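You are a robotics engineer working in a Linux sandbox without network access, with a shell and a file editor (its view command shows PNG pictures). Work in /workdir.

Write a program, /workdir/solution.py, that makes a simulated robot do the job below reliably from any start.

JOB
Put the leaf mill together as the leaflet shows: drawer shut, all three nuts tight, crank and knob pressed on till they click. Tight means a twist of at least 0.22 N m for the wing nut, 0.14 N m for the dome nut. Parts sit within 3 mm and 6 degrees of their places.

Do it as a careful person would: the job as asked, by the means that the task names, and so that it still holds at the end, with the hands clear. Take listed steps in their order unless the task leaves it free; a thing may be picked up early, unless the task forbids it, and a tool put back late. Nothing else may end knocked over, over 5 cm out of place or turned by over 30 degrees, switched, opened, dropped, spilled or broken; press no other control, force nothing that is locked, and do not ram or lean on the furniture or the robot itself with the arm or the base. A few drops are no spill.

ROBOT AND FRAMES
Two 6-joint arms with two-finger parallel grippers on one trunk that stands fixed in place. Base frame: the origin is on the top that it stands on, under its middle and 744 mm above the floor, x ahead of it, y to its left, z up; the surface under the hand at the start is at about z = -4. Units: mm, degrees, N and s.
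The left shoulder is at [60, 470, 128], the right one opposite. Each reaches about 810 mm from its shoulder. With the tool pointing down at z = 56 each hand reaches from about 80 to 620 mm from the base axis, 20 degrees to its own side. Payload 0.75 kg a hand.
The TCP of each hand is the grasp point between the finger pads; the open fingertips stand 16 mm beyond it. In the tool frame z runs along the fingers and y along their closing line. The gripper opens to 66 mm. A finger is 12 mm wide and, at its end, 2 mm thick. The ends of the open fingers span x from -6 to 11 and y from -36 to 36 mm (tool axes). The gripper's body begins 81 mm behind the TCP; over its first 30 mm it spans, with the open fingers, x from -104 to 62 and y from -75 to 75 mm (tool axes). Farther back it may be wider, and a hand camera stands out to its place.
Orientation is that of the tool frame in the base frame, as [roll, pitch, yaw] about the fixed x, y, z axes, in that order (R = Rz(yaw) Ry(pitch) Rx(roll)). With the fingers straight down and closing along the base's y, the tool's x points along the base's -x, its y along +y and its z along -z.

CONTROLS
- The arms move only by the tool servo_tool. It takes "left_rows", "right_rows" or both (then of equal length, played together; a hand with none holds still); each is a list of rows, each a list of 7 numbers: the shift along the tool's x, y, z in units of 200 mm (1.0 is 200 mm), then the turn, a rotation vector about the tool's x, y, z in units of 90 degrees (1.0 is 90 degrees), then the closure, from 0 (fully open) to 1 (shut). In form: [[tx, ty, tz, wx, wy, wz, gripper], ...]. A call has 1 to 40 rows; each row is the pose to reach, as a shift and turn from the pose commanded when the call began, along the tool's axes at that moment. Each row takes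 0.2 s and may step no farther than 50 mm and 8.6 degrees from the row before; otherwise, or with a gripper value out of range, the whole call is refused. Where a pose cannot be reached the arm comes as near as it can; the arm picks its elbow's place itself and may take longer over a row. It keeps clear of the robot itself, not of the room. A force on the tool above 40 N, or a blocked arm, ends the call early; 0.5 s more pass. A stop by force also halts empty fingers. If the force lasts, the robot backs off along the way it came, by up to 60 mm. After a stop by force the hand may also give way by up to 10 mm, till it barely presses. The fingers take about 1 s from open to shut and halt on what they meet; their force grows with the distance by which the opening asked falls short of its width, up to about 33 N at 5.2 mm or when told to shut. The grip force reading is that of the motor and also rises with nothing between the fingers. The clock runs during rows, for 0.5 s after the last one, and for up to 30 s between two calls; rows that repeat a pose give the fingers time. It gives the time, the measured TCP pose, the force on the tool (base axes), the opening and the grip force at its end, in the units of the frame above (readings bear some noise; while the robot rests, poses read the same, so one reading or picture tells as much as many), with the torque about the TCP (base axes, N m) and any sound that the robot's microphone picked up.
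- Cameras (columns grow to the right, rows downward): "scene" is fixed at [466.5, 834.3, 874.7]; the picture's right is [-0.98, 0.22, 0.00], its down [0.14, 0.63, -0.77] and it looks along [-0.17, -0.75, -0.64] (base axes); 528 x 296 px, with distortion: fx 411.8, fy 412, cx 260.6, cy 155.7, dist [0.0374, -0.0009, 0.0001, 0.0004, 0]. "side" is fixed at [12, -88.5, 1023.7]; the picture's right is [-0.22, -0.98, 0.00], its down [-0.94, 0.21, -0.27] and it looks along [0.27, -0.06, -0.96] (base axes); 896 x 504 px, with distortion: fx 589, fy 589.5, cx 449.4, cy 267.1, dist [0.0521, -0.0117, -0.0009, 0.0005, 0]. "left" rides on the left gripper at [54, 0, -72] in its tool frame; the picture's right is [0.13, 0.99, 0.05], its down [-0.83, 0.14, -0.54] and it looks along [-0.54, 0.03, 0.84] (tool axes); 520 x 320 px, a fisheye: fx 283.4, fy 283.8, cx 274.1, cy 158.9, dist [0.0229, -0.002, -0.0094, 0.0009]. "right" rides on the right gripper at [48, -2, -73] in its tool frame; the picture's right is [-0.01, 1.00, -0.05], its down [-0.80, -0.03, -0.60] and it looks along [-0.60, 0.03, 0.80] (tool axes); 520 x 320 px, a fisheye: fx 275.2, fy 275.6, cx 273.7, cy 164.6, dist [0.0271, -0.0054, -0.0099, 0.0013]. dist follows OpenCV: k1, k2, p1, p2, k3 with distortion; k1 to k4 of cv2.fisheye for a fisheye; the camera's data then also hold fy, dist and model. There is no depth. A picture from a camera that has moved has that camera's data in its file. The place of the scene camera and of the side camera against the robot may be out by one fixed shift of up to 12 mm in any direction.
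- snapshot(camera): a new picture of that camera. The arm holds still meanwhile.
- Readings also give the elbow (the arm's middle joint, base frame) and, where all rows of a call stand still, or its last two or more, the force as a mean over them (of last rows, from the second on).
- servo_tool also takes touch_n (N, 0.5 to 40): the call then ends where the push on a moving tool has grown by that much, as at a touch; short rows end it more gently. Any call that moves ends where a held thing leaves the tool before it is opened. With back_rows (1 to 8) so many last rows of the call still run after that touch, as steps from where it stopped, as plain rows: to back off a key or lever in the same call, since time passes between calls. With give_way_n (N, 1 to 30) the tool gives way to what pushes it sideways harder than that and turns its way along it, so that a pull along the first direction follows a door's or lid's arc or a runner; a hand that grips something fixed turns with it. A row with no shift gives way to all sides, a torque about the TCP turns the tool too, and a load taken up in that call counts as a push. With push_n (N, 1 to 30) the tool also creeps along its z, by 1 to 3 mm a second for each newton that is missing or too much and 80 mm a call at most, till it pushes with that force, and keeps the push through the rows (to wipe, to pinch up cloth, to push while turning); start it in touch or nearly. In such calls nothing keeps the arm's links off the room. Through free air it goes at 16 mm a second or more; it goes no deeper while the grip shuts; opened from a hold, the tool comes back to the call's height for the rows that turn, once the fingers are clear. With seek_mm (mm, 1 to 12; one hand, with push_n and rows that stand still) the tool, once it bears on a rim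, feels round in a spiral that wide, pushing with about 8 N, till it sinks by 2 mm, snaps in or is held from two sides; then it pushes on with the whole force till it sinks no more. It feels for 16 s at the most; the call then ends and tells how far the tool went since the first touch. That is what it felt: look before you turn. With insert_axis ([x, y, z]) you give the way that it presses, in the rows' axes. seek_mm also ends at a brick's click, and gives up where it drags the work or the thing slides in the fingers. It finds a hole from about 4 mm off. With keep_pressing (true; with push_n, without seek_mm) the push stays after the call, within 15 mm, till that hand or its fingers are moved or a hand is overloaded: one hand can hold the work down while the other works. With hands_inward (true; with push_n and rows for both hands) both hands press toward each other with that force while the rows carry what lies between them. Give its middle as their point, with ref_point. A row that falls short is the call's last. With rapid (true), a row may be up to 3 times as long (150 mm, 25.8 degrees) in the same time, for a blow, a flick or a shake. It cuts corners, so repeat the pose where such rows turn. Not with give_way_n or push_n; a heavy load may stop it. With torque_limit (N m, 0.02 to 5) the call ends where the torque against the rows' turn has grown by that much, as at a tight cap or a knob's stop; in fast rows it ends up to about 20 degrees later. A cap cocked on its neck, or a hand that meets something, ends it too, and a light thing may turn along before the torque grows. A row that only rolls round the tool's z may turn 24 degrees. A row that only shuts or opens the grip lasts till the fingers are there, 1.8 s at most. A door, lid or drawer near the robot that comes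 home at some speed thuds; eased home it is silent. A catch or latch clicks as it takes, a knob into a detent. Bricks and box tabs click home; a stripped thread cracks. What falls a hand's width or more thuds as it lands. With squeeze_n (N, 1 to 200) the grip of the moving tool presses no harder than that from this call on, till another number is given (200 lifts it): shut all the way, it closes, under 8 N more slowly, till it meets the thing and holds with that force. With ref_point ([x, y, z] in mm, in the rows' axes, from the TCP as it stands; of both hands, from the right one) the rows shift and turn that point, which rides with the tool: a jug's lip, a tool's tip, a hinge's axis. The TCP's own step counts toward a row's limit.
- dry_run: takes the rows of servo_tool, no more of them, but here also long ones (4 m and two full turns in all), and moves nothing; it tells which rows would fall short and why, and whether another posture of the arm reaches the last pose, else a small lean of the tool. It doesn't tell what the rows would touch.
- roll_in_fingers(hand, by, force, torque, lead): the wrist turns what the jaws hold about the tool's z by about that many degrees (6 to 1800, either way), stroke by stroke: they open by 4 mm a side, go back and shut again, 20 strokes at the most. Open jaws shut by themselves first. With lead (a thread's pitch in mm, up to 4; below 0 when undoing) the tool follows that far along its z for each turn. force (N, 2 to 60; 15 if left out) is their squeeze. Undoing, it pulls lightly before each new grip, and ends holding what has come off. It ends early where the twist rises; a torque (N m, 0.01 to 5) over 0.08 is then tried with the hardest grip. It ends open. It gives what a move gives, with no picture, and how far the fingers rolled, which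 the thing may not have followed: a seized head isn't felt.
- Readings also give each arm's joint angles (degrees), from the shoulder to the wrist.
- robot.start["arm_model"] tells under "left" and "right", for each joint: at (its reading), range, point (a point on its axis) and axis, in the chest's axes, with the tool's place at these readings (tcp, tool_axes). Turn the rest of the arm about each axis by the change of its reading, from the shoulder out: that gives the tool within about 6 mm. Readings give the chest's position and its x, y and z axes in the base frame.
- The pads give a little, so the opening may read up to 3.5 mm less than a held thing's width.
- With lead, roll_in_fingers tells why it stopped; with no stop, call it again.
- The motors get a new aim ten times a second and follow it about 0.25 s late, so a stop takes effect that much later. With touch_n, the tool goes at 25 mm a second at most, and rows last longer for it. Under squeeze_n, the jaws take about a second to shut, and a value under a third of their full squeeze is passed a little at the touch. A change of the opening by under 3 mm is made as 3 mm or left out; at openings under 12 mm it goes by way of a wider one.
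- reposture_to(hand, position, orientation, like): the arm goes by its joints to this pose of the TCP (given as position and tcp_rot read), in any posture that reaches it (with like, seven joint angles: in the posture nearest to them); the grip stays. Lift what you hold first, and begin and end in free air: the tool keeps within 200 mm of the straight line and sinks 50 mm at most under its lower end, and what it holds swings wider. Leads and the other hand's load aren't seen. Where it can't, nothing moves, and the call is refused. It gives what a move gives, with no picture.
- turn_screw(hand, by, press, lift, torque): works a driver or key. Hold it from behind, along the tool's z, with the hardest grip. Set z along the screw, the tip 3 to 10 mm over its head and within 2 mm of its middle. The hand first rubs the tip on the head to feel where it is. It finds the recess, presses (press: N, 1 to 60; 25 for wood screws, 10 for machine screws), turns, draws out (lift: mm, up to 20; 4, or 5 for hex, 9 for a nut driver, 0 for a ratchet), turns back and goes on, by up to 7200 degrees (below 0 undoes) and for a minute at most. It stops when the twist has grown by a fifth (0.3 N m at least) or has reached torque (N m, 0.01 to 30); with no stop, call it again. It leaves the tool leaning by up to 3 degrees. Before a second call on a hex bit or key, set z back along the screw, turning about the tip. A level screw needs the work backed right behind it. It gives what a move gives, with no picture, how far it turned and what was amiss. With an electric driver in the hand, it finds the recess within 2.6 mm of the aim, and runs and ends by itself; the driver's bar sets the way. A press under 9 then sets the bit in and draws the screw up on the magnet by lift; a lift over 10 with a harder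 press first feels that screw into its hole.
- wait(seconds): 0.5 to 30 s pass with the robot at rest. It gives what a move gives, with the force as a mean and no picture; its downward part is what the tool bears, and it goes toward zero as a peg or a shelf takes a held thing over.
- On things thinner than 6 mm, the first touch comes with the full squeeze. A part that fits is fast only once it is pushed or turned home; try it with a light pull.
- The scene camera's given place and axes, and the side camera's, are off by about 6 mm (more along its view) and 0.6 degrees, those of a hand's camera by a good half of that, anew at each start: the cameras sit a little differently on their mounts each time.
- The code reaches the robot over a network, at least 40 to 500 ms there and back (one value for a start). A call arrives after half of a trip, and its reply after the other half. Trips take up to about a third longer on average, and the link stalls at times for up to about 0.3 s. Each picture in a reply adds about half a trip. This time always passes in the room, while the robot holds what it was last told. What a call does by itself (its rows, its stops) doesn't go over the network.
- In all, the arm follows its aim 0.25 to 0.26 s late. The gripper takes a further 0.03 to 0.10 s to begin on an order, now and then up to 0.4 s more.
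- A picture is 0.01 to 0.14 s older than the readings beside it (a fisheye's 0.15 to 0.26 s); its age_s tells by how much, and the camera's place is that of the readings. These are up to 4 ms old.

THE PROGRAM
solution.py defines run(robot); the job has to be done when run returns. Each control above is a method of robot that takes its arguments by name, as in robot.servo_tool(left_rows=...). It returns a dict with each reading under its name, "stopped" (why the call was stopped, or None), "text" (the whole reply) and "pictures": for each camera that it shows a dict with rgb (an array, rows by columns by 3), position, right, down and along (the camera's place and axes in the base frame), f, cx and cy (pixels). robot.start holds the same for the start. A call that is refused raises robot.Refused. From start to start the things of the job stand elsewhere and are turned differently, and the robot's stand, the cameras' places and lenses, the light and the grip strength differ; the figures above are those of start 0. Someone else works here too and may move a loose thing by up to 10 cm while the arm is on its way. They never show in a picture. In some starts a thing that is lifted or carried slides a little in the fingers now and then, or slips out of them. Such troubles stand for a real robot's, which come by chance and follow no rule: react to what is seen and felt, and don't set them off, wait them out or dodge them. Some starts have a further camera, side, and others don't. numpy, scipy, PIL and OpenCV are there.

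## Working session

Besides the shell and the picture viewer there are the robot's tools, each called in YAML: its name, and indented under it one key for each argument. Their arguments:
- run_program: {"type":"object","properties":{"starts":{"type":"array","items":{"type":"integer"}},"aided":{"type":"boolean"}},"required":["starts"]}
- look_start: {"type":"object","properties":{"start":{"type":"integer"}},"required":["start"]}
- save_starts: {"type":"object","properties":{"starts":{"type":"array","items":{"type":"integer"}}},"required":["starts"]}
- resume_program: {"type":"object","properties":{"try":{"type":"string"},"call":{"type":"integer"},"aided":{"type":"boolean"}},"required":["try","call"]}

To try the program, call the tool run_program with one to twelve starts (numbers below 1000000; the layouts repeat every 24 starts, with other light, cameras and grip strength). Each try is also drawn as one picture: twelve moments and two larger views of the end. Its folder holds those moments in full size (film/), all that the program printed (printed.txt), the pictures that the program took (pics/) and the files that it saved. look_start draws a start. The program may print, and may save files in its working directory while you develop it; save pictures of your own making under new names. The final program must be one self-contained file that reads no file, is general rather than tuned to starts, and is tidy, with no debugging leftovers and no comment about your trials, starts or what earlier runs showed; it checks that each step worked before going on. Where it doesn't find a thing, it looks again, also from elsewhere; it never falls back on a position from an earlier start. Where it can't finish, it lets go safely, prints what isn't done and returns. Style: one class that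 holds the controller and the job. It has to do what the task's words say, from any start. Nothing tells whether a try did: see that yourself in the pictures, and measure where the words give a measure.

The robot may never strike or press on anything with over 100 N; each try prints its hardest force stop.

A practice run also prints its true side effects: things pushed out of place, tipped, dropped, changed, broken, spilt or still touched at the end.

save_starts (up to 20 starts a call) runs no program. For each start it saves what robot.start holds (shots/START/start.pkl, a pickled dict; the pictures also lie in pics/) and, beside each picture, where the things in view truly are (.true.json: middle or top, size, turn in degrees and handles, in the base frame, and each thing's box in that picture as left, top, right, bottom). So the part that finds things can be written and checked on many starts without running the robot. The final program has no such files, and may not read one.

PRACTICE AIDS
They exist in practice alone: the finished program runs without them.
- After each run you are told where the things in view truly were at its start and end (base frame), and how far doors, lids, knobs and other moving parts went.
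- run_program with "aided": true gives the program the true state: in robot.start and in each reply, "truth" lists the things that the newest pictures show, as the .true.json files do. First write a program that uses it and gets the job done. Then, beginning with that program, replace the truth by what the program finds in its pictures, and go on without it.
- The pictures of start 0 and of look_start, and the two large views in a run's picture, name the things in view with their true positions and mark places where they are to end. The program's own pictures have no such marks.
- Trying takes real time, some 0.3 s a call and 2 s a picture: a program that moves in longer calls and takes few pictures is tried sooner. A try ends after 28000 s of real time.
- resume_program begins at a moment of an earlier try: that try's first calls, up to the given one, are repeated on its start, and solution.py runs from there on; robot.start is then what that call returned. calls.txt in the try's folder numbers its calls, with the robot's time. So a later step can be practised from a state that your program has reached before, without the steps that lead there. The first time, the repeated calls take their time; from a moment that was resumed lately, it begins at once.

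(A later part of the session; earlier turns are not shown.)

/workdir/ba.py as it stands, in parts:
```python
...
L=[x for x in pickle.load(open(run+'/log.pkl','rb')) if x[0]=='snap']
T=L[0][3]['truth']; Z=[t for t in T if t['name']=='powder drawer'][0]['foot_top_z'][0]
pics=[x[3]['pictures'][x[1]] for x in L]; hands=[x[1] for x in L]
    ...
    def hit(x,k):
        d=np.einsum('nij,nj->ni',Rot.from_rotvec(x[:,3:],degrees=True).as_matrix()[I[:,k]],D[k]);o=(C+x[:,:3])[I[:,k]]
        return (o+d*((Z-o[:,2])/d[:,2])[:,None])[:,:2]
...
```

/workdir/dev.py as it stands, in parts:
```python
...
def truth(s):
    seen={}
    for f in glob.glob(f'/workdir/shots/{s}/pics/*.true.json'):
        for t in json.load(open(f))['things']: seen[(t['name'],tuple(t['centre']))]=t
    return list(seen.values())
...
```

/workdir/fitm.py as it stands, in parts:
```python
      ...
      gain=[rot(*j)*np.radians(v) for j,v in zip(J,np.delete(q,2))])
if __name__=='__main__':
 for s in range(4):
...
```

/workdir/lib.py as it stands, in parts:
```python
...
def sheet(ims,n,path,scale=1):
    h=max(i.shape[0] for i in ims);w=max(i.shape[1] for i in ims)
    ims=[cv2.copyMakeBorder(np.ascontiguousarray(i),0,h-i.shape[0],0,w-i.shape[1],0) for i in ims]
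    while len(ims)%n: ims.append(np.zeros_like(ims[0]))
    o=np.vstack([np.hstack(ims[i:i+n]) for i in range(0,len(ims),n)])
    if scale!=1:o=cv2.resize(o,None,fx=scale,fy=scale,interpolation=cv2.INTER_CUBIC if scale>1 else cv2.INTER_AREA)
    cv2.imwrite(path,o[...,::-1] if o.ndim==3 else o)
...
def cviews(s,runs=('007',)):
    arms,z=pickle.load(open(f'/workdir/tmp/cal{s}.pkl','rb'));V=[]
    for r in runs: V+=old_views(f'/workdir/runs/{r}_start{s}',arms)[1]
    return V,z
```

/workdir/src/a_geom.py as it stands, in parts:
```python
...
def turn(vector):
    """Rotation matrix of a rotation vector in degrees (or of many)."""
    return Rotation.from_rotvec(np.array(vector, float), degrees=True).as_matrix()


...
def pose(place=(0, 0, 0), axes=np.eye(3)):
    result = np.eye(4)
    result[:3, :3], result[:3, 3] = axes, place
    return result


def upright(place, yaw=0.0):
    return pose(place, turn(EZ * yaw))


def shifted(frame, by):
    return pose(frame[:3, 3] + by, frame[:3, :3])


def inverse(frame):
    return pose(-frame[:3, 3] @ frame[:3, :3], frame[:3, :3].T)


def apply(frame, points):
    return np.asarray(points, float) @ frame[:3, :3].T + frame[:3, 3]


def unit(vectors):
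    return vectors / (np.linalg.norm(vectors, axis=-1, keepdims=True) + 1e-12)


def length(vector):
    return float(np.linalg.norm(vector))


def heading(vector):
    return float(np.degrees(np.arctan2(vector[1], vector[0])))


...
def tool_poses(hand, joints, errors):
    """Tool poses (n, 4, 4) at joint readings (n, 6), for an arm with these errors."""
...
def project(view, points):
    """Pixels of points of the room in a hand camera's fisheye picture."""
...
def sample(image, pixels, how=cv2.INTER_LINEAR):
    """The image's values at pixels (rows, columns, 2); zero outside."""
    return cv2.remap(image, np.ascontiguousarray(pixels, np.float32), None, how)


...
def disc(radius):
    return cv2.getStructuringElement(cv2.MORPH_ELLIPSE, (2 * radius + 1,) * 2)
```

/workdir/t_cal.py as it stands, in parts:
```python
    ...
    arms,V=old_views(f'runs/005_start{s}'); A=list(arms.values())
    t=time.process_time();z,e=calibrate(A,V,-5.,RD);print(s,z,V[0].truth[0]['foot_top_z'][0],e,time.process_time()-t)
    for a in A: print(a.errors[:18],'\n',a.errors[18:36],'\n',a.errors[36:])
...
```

View /workdir/tmp/a.png

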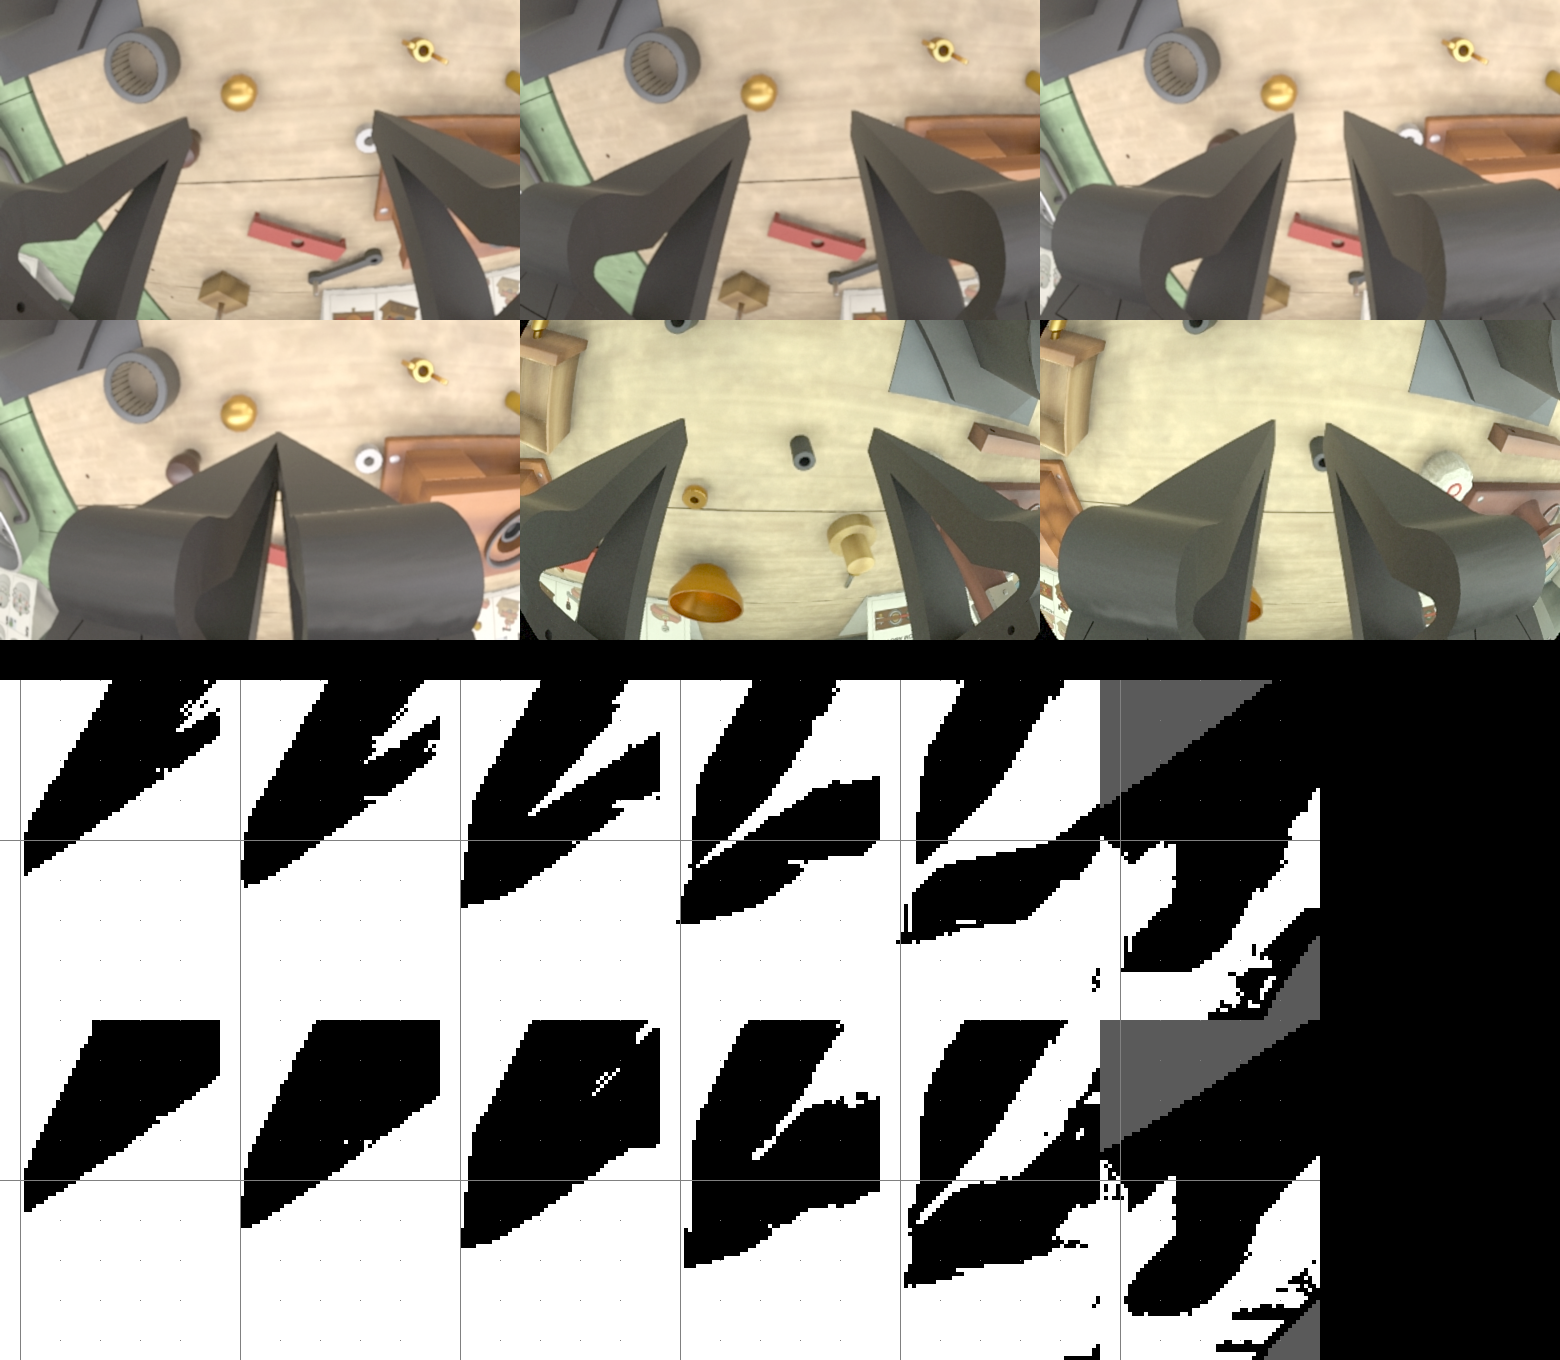

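```bash
cd /workdir && cat > src/c_shape.py <<'EOF'


# ---------------------------------------------------------------- shapes

def lathe(*profile, at=np.eye(4)):
    """A body of revolution. Its profile lists (radius, height) from the bottom to the top;
    a third entry marks a rounded corner, which shows only as an outline."""
    corners = np.array([corner[:2] for corner in profile], float)
    along = np.roll(corners, -1, 0) - corners
    normals = unit(along[:, ::-1] * [1, -1])
    rows = []

    def swept(flat, angles):
        return np.c_[flat[0] * np.cos(angles), flat[0] * np.sin(angles), np.full(len(angles), flat[1])]

    for i, corner in enumerate(corners):
        angles = np.linspace(0, 2 * np.pi, round(corner[0] * 4.1), endpoint=False)
        rows.append(np.c_[swept(corner, angles), swept((1, 0), angles + np.pi / 2), swept(normals[i - 1], angles),
                          swept(normals[i], angles), np.full(len(angles), len(profile[i]) == 2)])
        angles, count = np.arange(40) * np.pi / 20, round(length(along[i]) / 1.53)
        for share in (np.arange(count) + 0.5) / max(count, 1):
            rows.append(np.c_[swept(corner + along[i] * share, angles), swept(unit(along[i]), angles),
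                              swept(normals[i], angles - np.pi / 40), swept(normals[i], angles + np.pi / 40), 0 * angles])
    rows = np.vstack(rows)
    rows[:, :12] = np.c_[apply(at, rows[:, :3]), (rows[:, 3:12].reshape(-1, 3) @ at[:3, :3].T).reshape(-1, 9)]

    def inside(points):
        local = apply(inverse(at), points)
        radius, height = np.hypot(local[..., 0], local[..., 1]), local[..., 2]
        result = np.zeros(radius.shape, bool)
        for (r, z), (dr, dz) in zip(corners, along):
            if dz:
                result ^= ((height > z) != (height > z + dz)) & (radius < r + dr * (height - z) / dz)
        return result

    return rows, inside


def block(xs, ys, zs, at=np.eye(4)):
    """A box; a single number stands for a span to both sides."""
    spans = np.array([span if np.ndim(span) else (-span, span) for span in (xs, ys, zs)], float)
    spans.sort()
    rows, axes = [], np.eye(3)
    for a, b, c in ((0, 1, 2), (1, 2, 0), (2, 0, 1)):
        count = max(1, round(np.ptp(spans[a]) / 1.53))
        for i, j in ((0, 0), (0, 1), (1, 0), (1, 1)):
            line = np.outer(spans[a, 0] + np.ptp(spans[a]) * (np.arange(count) + 0.5) / count, axes[a])
            ways = np.array([axes[a], axes[b] * (2 * i - 1), axes[c] * (2 * j - 1)]) @ at[:3, :3].T
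            rows.append(np.c_[apply(at, line + axes[b] * spans[b, i] + axes[c] * spans[c, j]),
                              np.tile([*ways.ravel(), 1], (count, 1))])

    def inside(points):
        local = apply(inverse(at), points)
        return ((local > spans[:, 0]) & (local <= spans[:, 1])).all(-1)

    return np.vstack(rows), inside


def rod(radius, low, high, x=0.0, y=0.0):
    return lathe((0, low), (radius, low), (radius, high), (0, high), at=pose((x, y, 0)))


def shape(*bodies, holes=()):
    """Joins bodies and cuts holes. The result holds points on all edges and outlines, each
    with its direction and its two faces' normals, and a 1 mm grid of what is solid."""

    def inside(points):
        solid = np.any([test(points) for _, test in bodies], axis=0)
        for _, test in holes:
            solid &= ~test(points)
        return solid

    rows = [body[0] for body in bodies]
    for cut, _ in holes:
        rows.append(cut * [1, 1, 1, 1, 1, 1, -1, -1, 1, -1, -1, 1, 1])
    rows = np.vstack(rows)
    points, first, second, sharp = rows[:, :3], rows[:, 6:9], rows[:, 9:12], rows[:, 12] > 0
    buried = inside(points + 0.3 * unit(first + second))
    flush = inside(points + 0.3 * (first - second)) != inside(points + 0.3 * (second - first))
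    rows = rows[~buried & ~(flush & sharp) & inside(points - 0.3 * unit(first + second))]
    low, high = np.floor(points.min(0)) - 1, np.ceil(points.max(0)) + 2
    across = np.dstack(np.meshgrid(0, *map(np.arange, low[1:], high[1:]), indexing="ij")).reshape(
        int(high[1] - low[1]), 3, -1).transpose(0, 2, 1)
    solid = np.array([inside(across + EX * x) for x in np.arange(low[0], high[0])])
    return SimpleNamespace(points=rows[:, :3], along=rows[:, 3:6], first=rows[:, 6:9], second=rows[:, 9:12],
                           sharp=rows[:, 12] > 0, low=low, solid=solid, top=points[:, 2].max(),
                           radius=np.linalg.norm(points[:, :2], axis=1).max())


def is_solid(form, points):
    cells = np.clip(np.rint(points - form.low).astype(int), 0, np.array(form.solid.shape) - 1)
    return form.solid[cells[..., 0], cells[..., 1], cells[..., 2]]


# A finger's section at three heights along the tool's z: z, its span in x, its thickness.
FINGER = np.array([[-85, -23, 35, 30], [-55, -17, 33, 29], [-42, -14, 26, 27], [16, -1.5, 9.5, 2]])
PAD = np.array([3.5, 0.7, 15.5])  # the middle between the fingertips, in the tool frame


def finger_section(z):
    return [np.interp(z, FINGER[:, 0], FINGER[:, k]) for k in (1, 2, 3)]


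def finger_points(opening):
    """Corners of the two fingers' sections (finger, section, corner, xyz) in the tool frame."""
    heights = np.array([-75, -65, -55, -42, -30, -18, -8, 0, 8, 16.0])
    back, front, thick = finger_section(heights)
    return np.array([[[x, PAD[1] + side * (opening / 2 + y), heights] for x in (back, front) for y in (0 * thick, thick)]
                     for side in (-1, 1)]).transpose(0, 3, 1, 2)


def clear_of_fingers(view, opening):
    """The part of a hand camera's picture that shows the room."""
    tool = tool_poses(view.arm.name, view.joints[None], view.arm.errors)[0]
    mask = np.ones(view.rgb.shape[:2], np.uint8)
    for finger in project(view, apply(tool, finger_points(opening))):
        for lower, upper in zip(finger, finger[1:]):
            cv2.fillConvexPoly(mask, cv2.convexHull(np.vstack([lower, upper]).round().astype(np.int32)), 0)
    rows, columns = np.indices(mask.shape)
    mask[np.hypot(columns - view.middle[0], rows - view.middle[1]) > view.focal[0] * 1.02] = 0
    return cv2.erode(mask, disc(4), borderValue=0)
EOF
cat > src/d_fit.py <<'EOF'


# ---------------------------------------------------------------- fitting shapes to pictures

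def edge_field(rgb, sigma=0.8):
    """Per pixel: edge strength squared, split by the doubled angle of its normal, and its total."""
    image = cv2.GaussianBlur(rgb.astype(np.float32), (0, 0), sigma)
    level = cv2.blur(image, (9, 9)) + 25
    dx, dy = (cv2.Sobel(image, cv2.CV_32F, *order, scale=1 / 8) / level for order in ((1, 0), (0, 1)))
    mean = np.full((1, 3), 1 / 3, np.float32)
    xx, yy, xy = cv2.transform(dx * dx, mean), cv2.transform(dy * dy, mean), cv2.transform(dx * dy, mean)
    return cv2.merge([xx - yy, 2 * xy, xx + yy])


def edge_response(view, pixels, normals):
    """At pixels (points, places, 2): the strength of edges across the normals, and the same as -1 to 1."""
    field = sample(view.edges, pixels)
    across = field[..., 0] * (normals[:, :1] ** 2 - normals[:, 1:] ** 2) + field[..., 1] * 2 * normals[:, :1] * normals[:, 1:]
    return across, across / (field[..., 2] + FAINT_EDGE ** 2)


FAINT_EDGE = 0.025
RAY_STEPS = np.r_[2.5:20:1.25, 20:120:3]


def hidden_by(thing, frame, points, eye):
    local, eye = apply(inverse(frame), points) / thing.scale, apply(inverse(frame), eye) / thing.scale
    return is_solid(thing.form, local[:, None] + unit(eye - local)[:, None] * RAY_STEPS[:, None]).any(1)


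def seen_edges(thing, frame, view, others=()):
    """Numbers of the shape's points that show as an edge in this view."""
    form = thing.form
    to_eye = apply(inverse(frame), view.pose[:3, 3]) / thing.scale - form.points
    first, second = (np.einsum("ij,ij->i", normal, to_eye) > 0 for normal in (form.first, form.second))
    chosen = np.flatnonzero((first != second) | (first & form.sharp))
    for blocker, where in [(None, None), (thing, frame)] + [(other, other.pose) for other in others]:
        if not len(chosen):
            break
        outward = unit(form.first[chosen] + form.second[chosen])
        points = apply(frame, (form.points[chosen] + 0.8 * outward) * thing.scale)
        if blocker is None:
            chosen = chosen[sample(view.clear, project(view, points)[:, None], cv2.INTER_NEAREST)[:, 0] > 0]
        else:
            chosen = chosen[~hidden_by(blocker, where, points, view.pose[:3, 3])]
    return chosen


def drawn_edges(thing, frame, view, chosen):
    """Edge points in the room, their pixels, their normals, and the pixels' change per mm."""
    points = apply(frame, thing.form.points[chosen] * thing.scale)
    pixels = project(view, points[:, None] + np.vstack([np.zeros(3), np.eye(3) * 0.1]))
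    slope = (pixels[:, 1:] - pixels[:, :1]) * 10
    along = unit(np.einsum("ni,nij->nj", thing.form.along[chosen] @ frame[:3, :3].T, slope))
    return points, pixels[:, 0], along[:, ::-1] * [1, -1], slope


def agreement(thing, frame, views, shifts=np.zeros((1, 3)), others=()):
    """For each shift of the frame: the share of the shape's edges that the pictures bear out."""
    total, count = np.zeros(len(shifts)), 8
    for view in views:
        chosen = seen_edges(thing, frame, view, others)
        chosen = chosen[::1 + len(chosen) * len(shifts) // 60000]
        if len(chosen):
            _, pixels, normals, slope = drawn_edges(thing, frame, view, chosen)
            total += edge_response(view, pixels[:, None] + shifts @ slope, normals)[1].sum(0)
            count += len(chosen)
    return total / count


def shift_grid(reach, step, first=EX, second=EY):
    marks = np.arange(-(reach // step), reach // step + 1) * step
    return np.array([first * a + second * b for a in marks for b in marks if np.hypot(a, b) <= reach])


def best_shift(thing, frames, views, shifts, others=()):
    scores = [agreement(thing, frame, views, shifts, others) for frame in frames]
    i, j = np.unravel_index(np.argmax(scores), np.shape(scores))
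    return shifted(frames[i], shifts[j])


def edge_offsets(view, pixels, normals, reach):
    """How far along each normal the nearest clear edge lies, and how clear it is."""
    steps = np.arange(-np.ceil(reach) - 1, np.ceil(reach) + 1.5)
    across, clarity = edge_response(view, pixels[:, None] + normals[:, None] * steps[:, None], normals)
    strength = np.sqrt(np.maximum(across, 0))
    before, here, after = strength[:, :-2], strength[:, 1:-1], strength[:, 2:]
    merit = (here >= before) * (here > after) * clarity[:, 1:-1] * np.sqrt(here) * np.exp(-0.5 * (steps[1:-1] / reach) ** 2)
    at = np.arange(len(pixels)), merit.argmax(1)
    offset = steps[1:-1][at[1]] + 0.5 * (after - before)[at] / np.maximum((2 * here - before - after)[at], 1e-6)
    return np.where(merit[at] > 0, offset, 0), np.where(merit[at] > 0, clarity[:, 1:-1][at], 0)


def fit(thing, frame, views, spread, others=(), reaches=(3, 2, 1.2), about=None):
    """Refines a thing's pose. spread: how far it may shift along and turn about the axes of
    the frame about (its own by default). Returns the pose and the share of edges matched."""
    about = frame if about is None else about
    stiffness, change, quality = np.maximum(spread, 1e-4) ** -2.0, np.zeros(6), 0.0
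    local = inverse(about) @ frame
    for reach in reaches:
        seen = [(view, chosen) for view in views if len(chosen := seen_edges(thing, frame, view, others))]
        for _ in range(3 if seen else 0):
            rows = []
            for view, chosen in seen:
                points, pixels, normals, slope = drawn_edges(thing, frame, view, chosen)
                pull = np.einsum("nij,nj->ni", slope, normals) @ about[:3, :3]
                lever = apply(inverse(about), points) - change[:3]
                rows.append(np.c_[pull, np.radians(np.cross(lever, pull)), *edge_offsets(view, pixels, normals, reach)])
            rows = np.vstack(rows)
            slope, offset = rows[:, :6], rows[:, 6]
            weight = rows[:, 7] / (1 + (offset / reach) ** 2) ** 2
            quality = weight.sum() / (len(weight) + 8)
            change += np.linalg.solve(slope.T * weight @ slope + np.diag(stiffness),
                                      slope.T @ (weight * offset) - stiffness * change)
            frame = about @ pose(change[:3], turn(change[3:])) @ local
    return frame, quality
EOF
cat >> lib.py <<'EOF'
def overlay(v,items,k=4,pad=14,others=(),gam=.75,crop=True):
    im=cv2.resize((255*(v.rgb/255.)**gam).astype(np.uint8),None,fx=k,fy=k,interpolation=cv2.INTER_CUBIC);A=[]
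    for t,F in items:
        c=seen_edges(t,F,v,others)
        if not len(c): continue
        u=drawn_edges(t,F,v,c)[1];A.append(u)
        for x,y in (u+.5)*k-.5: cv2.circle(im,(int(round(x)),int(round(y))),1 if k>2 else 0,(0,255,255),-1)
    if not crop: return im
    if not A: return im[:20,:20]
    A=np.vstack(A);a=np.maximum(A.min(0)-pad,0).astype(int)*k;b=(A.max(0)+pad).astype(int)*k
    return im[a[1]:b[1],a[0]:b[0]]
def prep(V):
    for v in V: v.edges=edge_field(v.rgb);v.clear=clear_of_fingers(v,v.opening);v.tone=None
    return V
def fitsize(im,w,h):
    s=min(w/im.shape[1],h/im.shape[0]);return cv2.resize(im,None,fx=s,fy=s,interpolation=cv2.INTER_AREA)
EOF
cat > t_dims.py <<'EOF'
from lib import *
S=1
def tube(R,r,h): return shape(lathe((r,0),(R,0),(R,h),(r,h)))
SIDEW=turn(EY*-90)
M={
'foot bearing':(lambda R,r,h:shape(lathe((0,0),(R,0),(R,h),(r,h),(r,6),(0,6))),[8.8,4.6,23.7]),
'spacer':(tube,[8.5,4.8,27.3]),
'nylon collar':(tube,[10.2,4.5,12]),
'flanged bush':(lambda R,r,h,h0:shape(lathe((r,0),(7.5,0),(7.5,h0),(R,h0),(R,h),(r,h))),[11.2,4.5,14.8,7]),
'cone burr':(lambda R,r,h,R2,h2:shape(lathe((r,0),(R,0),(R2,h2,0),(R2,h),(r,h))),[17,4.6,25.3,9,19]),
'ring burr':(lambda R,r,h,r0:shape(lathe((r0,0),(R,0),(R,h),(r,h))),[26.5,21,27.3,19]),
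'copper hopper':(lambda R,r,h,r0,R1,R2:shape(lathe((r0,0),(15,0),(15,7),(R1,7),(R2,30,0),(R,h),(r,h),(R2-2.5,30,0),(r0,10))),[44,41.5,56,12.5,24,35]),
'dome nut':(lambda R,h,R2,R3:shape(lathe((0,0),(R,0),(R,11,0),(R2,15,0),(R3,18.5,0),(0,h,0))),[13.2,20.3,11.5,7]),
'knob':(lambda R0,R1,R2,R3,h,h0:shape(lathe((0,0),(R0,0),(R0,h0,0),(R1,14,0),(R2,23,0),(R3,h),(6,h+2.5,0),(0,h+3,0))),[8,12,13.3,12,30,8]),
'clamp plate':(lambda a,b,R,r,d:shape(block(a,b,(0,8.1)),holes=[rod(R,0,8.1),rod(r,0,8.1,0,d),rod(r,0,8.1,0,-d)]),[28.5,89,16,5,75]),
'bearing bar':(lambda a,b,R,h,h0,c:shape(block(a,b,(h0,h)),block(a,(c,b),(0,h0)),block(a,(-c,-b),(0,h0)),holes=[rod(R,h0,h)]),[12,52,8,15.7,7,46]),
'crank':(lambda R,r,h,L,R2,w,h2,h3,rp:shape(lathe((r,0),(R,0),(R,h),(r,h)),block(w,(-L+5,-7),(0,h2)),rod(R2,0,h3,0,-L),rod(rp,h3,31.3,0,-L)),[10.2,4.5,11,80,8.5,6.5,7,11,3]),
'wing nut':(lambda R,r,h,t,a,b,c,e:shape(lathe((r,0),(R,0),(R,h),(r,h)),*[block(t,(0,a),b,at=upright((0,0,0),y)@pose((0,6,c),turn(EX*e))) for y in(0,180)]),[7.7,4.3,10.5,1.6,13,4,8,45]),
'powder drawer':(lambda w,d,h,t,W,T,H,kr,kz,k0,k1:shape(block((0,d),w,(0,3)),block((0,d),(w-t,w),(3,h)),block((0,d),(t-w,-w),(3,h)),block((d-t,d),w-t,(3,h)),block((0,t),w-t,(3,h)),block((-T,0),W,(0,H)),lathe((0,T),(3.5,T),(3.5,k0),(kr,k0),(kr,k1),(0,k1),at=pose((0,0,kz),SIDEW))),[39,80,40,3,45,8,45,8,23,14,24]),
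'mill':(lambda a,b,h,h0,w,a2,b2,A,B,f,R,r,hr,rh,Rs,rs,hs,d,ht,rt:shape(block(a,b,(h0,h)),block(a2,(w,b2),(f,h0)),block(a2,(-w,-b2),(f,h0)),block((38,a2),w,(f,h0)),block(A,B,(0,f)),lathe((r,h),(R,h),(R,hr),(r,hr)),rod(rt,h,ht,0,d),rod(rt,h,ht,0,-d),holes=[lathe((Rs,h0),(rh,h0),(rh,h),(0,h),(0,hs-8),(rs,hs-8),(rs,hs),(Rs,hs))]),[49,95,70,53,40.5,46,90,55,105,10,32,28.5,74.3,19,12.5,9.3,67,75,118,4]),
}
def go(name,F,V,z,dmax,out):
    b,th=M[name];th=np.array(th,float);th0=th.copy()
    t=SimpleNamespace(form=b(*th),scale=S);c=F[:3,3]
    W=[v for v in V if length(v.pose[:3,3]-c)<dmax and len(seen_edges(t,F,v))>25]
    W=sorted(W,key=lambda v:length(v.pose[:3,3]-c)-100*(v.tag==name))[:14]
    rnd=name not in('clamp plate','bearing bar','crank','wing nut','powder drawer','mill')
    F=best_shift(t,[F],W,shift_grid(12,1));sp=[5,5,5*(name=='clamp plate'),0,0,0 if rnd else 5]
    for reach in(3,2,1.5,1.2):
        F,q=fit(t,F,W,sp,reaches=(reach,));D=[]
        from scipy.spatial import cKDTree
        for k in range(len(th)):
            f2=b(*(th+np.eye(len(th))[k]*.002));d,i=cKDTree(f2.points).query(t.form.points);D.append((f2.points[i]-t.form.points)/.002*(d<.01)[:,None])
        D=np.array(D);rows=[]
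        for v in W:
            ch=seen_edges(t,F,v);P,u,n,sl=drawn_edges(t,F,v,ch);g=np.einsum('nij,nj->ni',sl,n)@F[:3,:3]
            rows.append(np.c_[np.einsum('kni,ni->nk',D[:,ch],g),g[:,:2],*edge_offsets(v,u,n,reach)])
        r=np.vstack(rows);w=r[:,-1]/(1+(r[:,-2]/reach)**2)**2;J=r[:,:-2]
        d=np.linalg.solve(J.T*w@J+np.eye(J.shape[1])*3,J.T@(w*r[:,-2]));th+=d[:-2];F=F@pose([*d[-2:],0]);t.form=b(*th)
    F,q=fit(t,F,W,sp)
    print(name,len(W),'q %.2f'%q,F[:3,3]-c,round(heading(F[:3,0]),1),dict(zip(b.__code__.co_varnames,th.round(1).tolist())))
    out+=[fitsize(overlay(v,[(t,F)]),*sz) for v in W[:nv]]
if __name__=='__main__':
    V,z=cviews(1,('007','005'));prep(V);T={t['name']:t for t in V[0].truth[::-1]};out=[]
    big=sys.argv[1]=='big';sz=(480,360) if big else (240,240);nv=3
    for n in M:
        if big!=(n in('mill','powder drawer','crank','copper hopper')): continue
        if n=='knob':F=upright([255,-348,z])
        elif n=='mill':F=upright([293.1,-74.9,z],.9);[setattr(v,'tag','mill') for v in V if v.tag=='base']
        else:
            t=T[n];F=upright([*t['centre'][:2],z+t['foot_top_z'][0]+1],t['yaw']+90)
            if n=='crank':F=F@pose((0,39,0))
            if n=='powder drawer':F=F@pose((-35,0,0))
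        go(n,F,V,z,330,out)
    sheet(out,3 if big else 6,'tmp/a.png')
EOF
export OPENBLAS_NUM_THREADS=1; time python3 t_dims.py small
```

```text
foot bearing 14 q 0.56 [-9.06  0.86  0.  ] 8.0 {'R': 8.4, 'r': 4.3, 'h': 23.2}
spacer 10 q 0.61 [-9.84  0.53 -0.  ] 27.0 {'R': 8.6, 'r': 4.2, 'h': 26.3}
nylon collar 14 q 0.63 [-7.91  1.48 -0.  ] -13.0 {'R': 10.8, 'r': 3.9, 'h': 11.3}
flanged bush 14 q 0.55 [-10.65   1.4   -0.  ] -28.0 {'R': 11.5, 'r': 3.8, 'h': 13.9, 'h0': 6.3}
cone burr 14 q 0.51 [-7.05  0.55  0.  ] -36.0 {'R': 18.1, 'r': 4.4, 'h': 25.4, 'R2': 9.3, 'h2': 18.6}
ring burr 14 q 0.49 [-6.32  1.04 -0.  ] 37.0 {'R': 27.0, 'r': 20.7, 'h': 26.6, 'r0': 19.5}
dome nut 14 q 0.65 [-7.57  1.37  0.  ] -14.0 {'R': 12.9, 'h': 20.3, 'R2': 11.6, 'R3': 7.3}
knob 14 q 0.65 [-2.77  4.9  -0.  ] 0.0 {'R0': 8.9, 'R1': 12.0, 'R2': 13.7, 'R3': 12.1, 'h': 29.9, 'h0': 9.8}
clamp plate 14 q 0.52 [-9.2   1.61 -0.37] -179.4 {'a': 28.1, 'b': 89.0, 'R': 17.9, 'r': 4.3, 'd': 73.4}
bearing bar 14 q 0.67 [-7.84  2.49 -0.  ] -25.6 {'a': 11.6, 'b': 51.6, 'R': 6.9, 'h': 15.0, 'h0': 8.0, 'c': 47.1}
wing nut 14 q 0.39 [-7.53  0.73  0.  ] 160.1 {'R': 7.9, 'r': 3.9, 'h': 11.4, 't': 1.8, 'a': 13.9, 'b': 5.0, 'c': 6.2, 'e': 45.1}
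real	0m6.275s
user	0m5.833s
sys	0m0.371s
```

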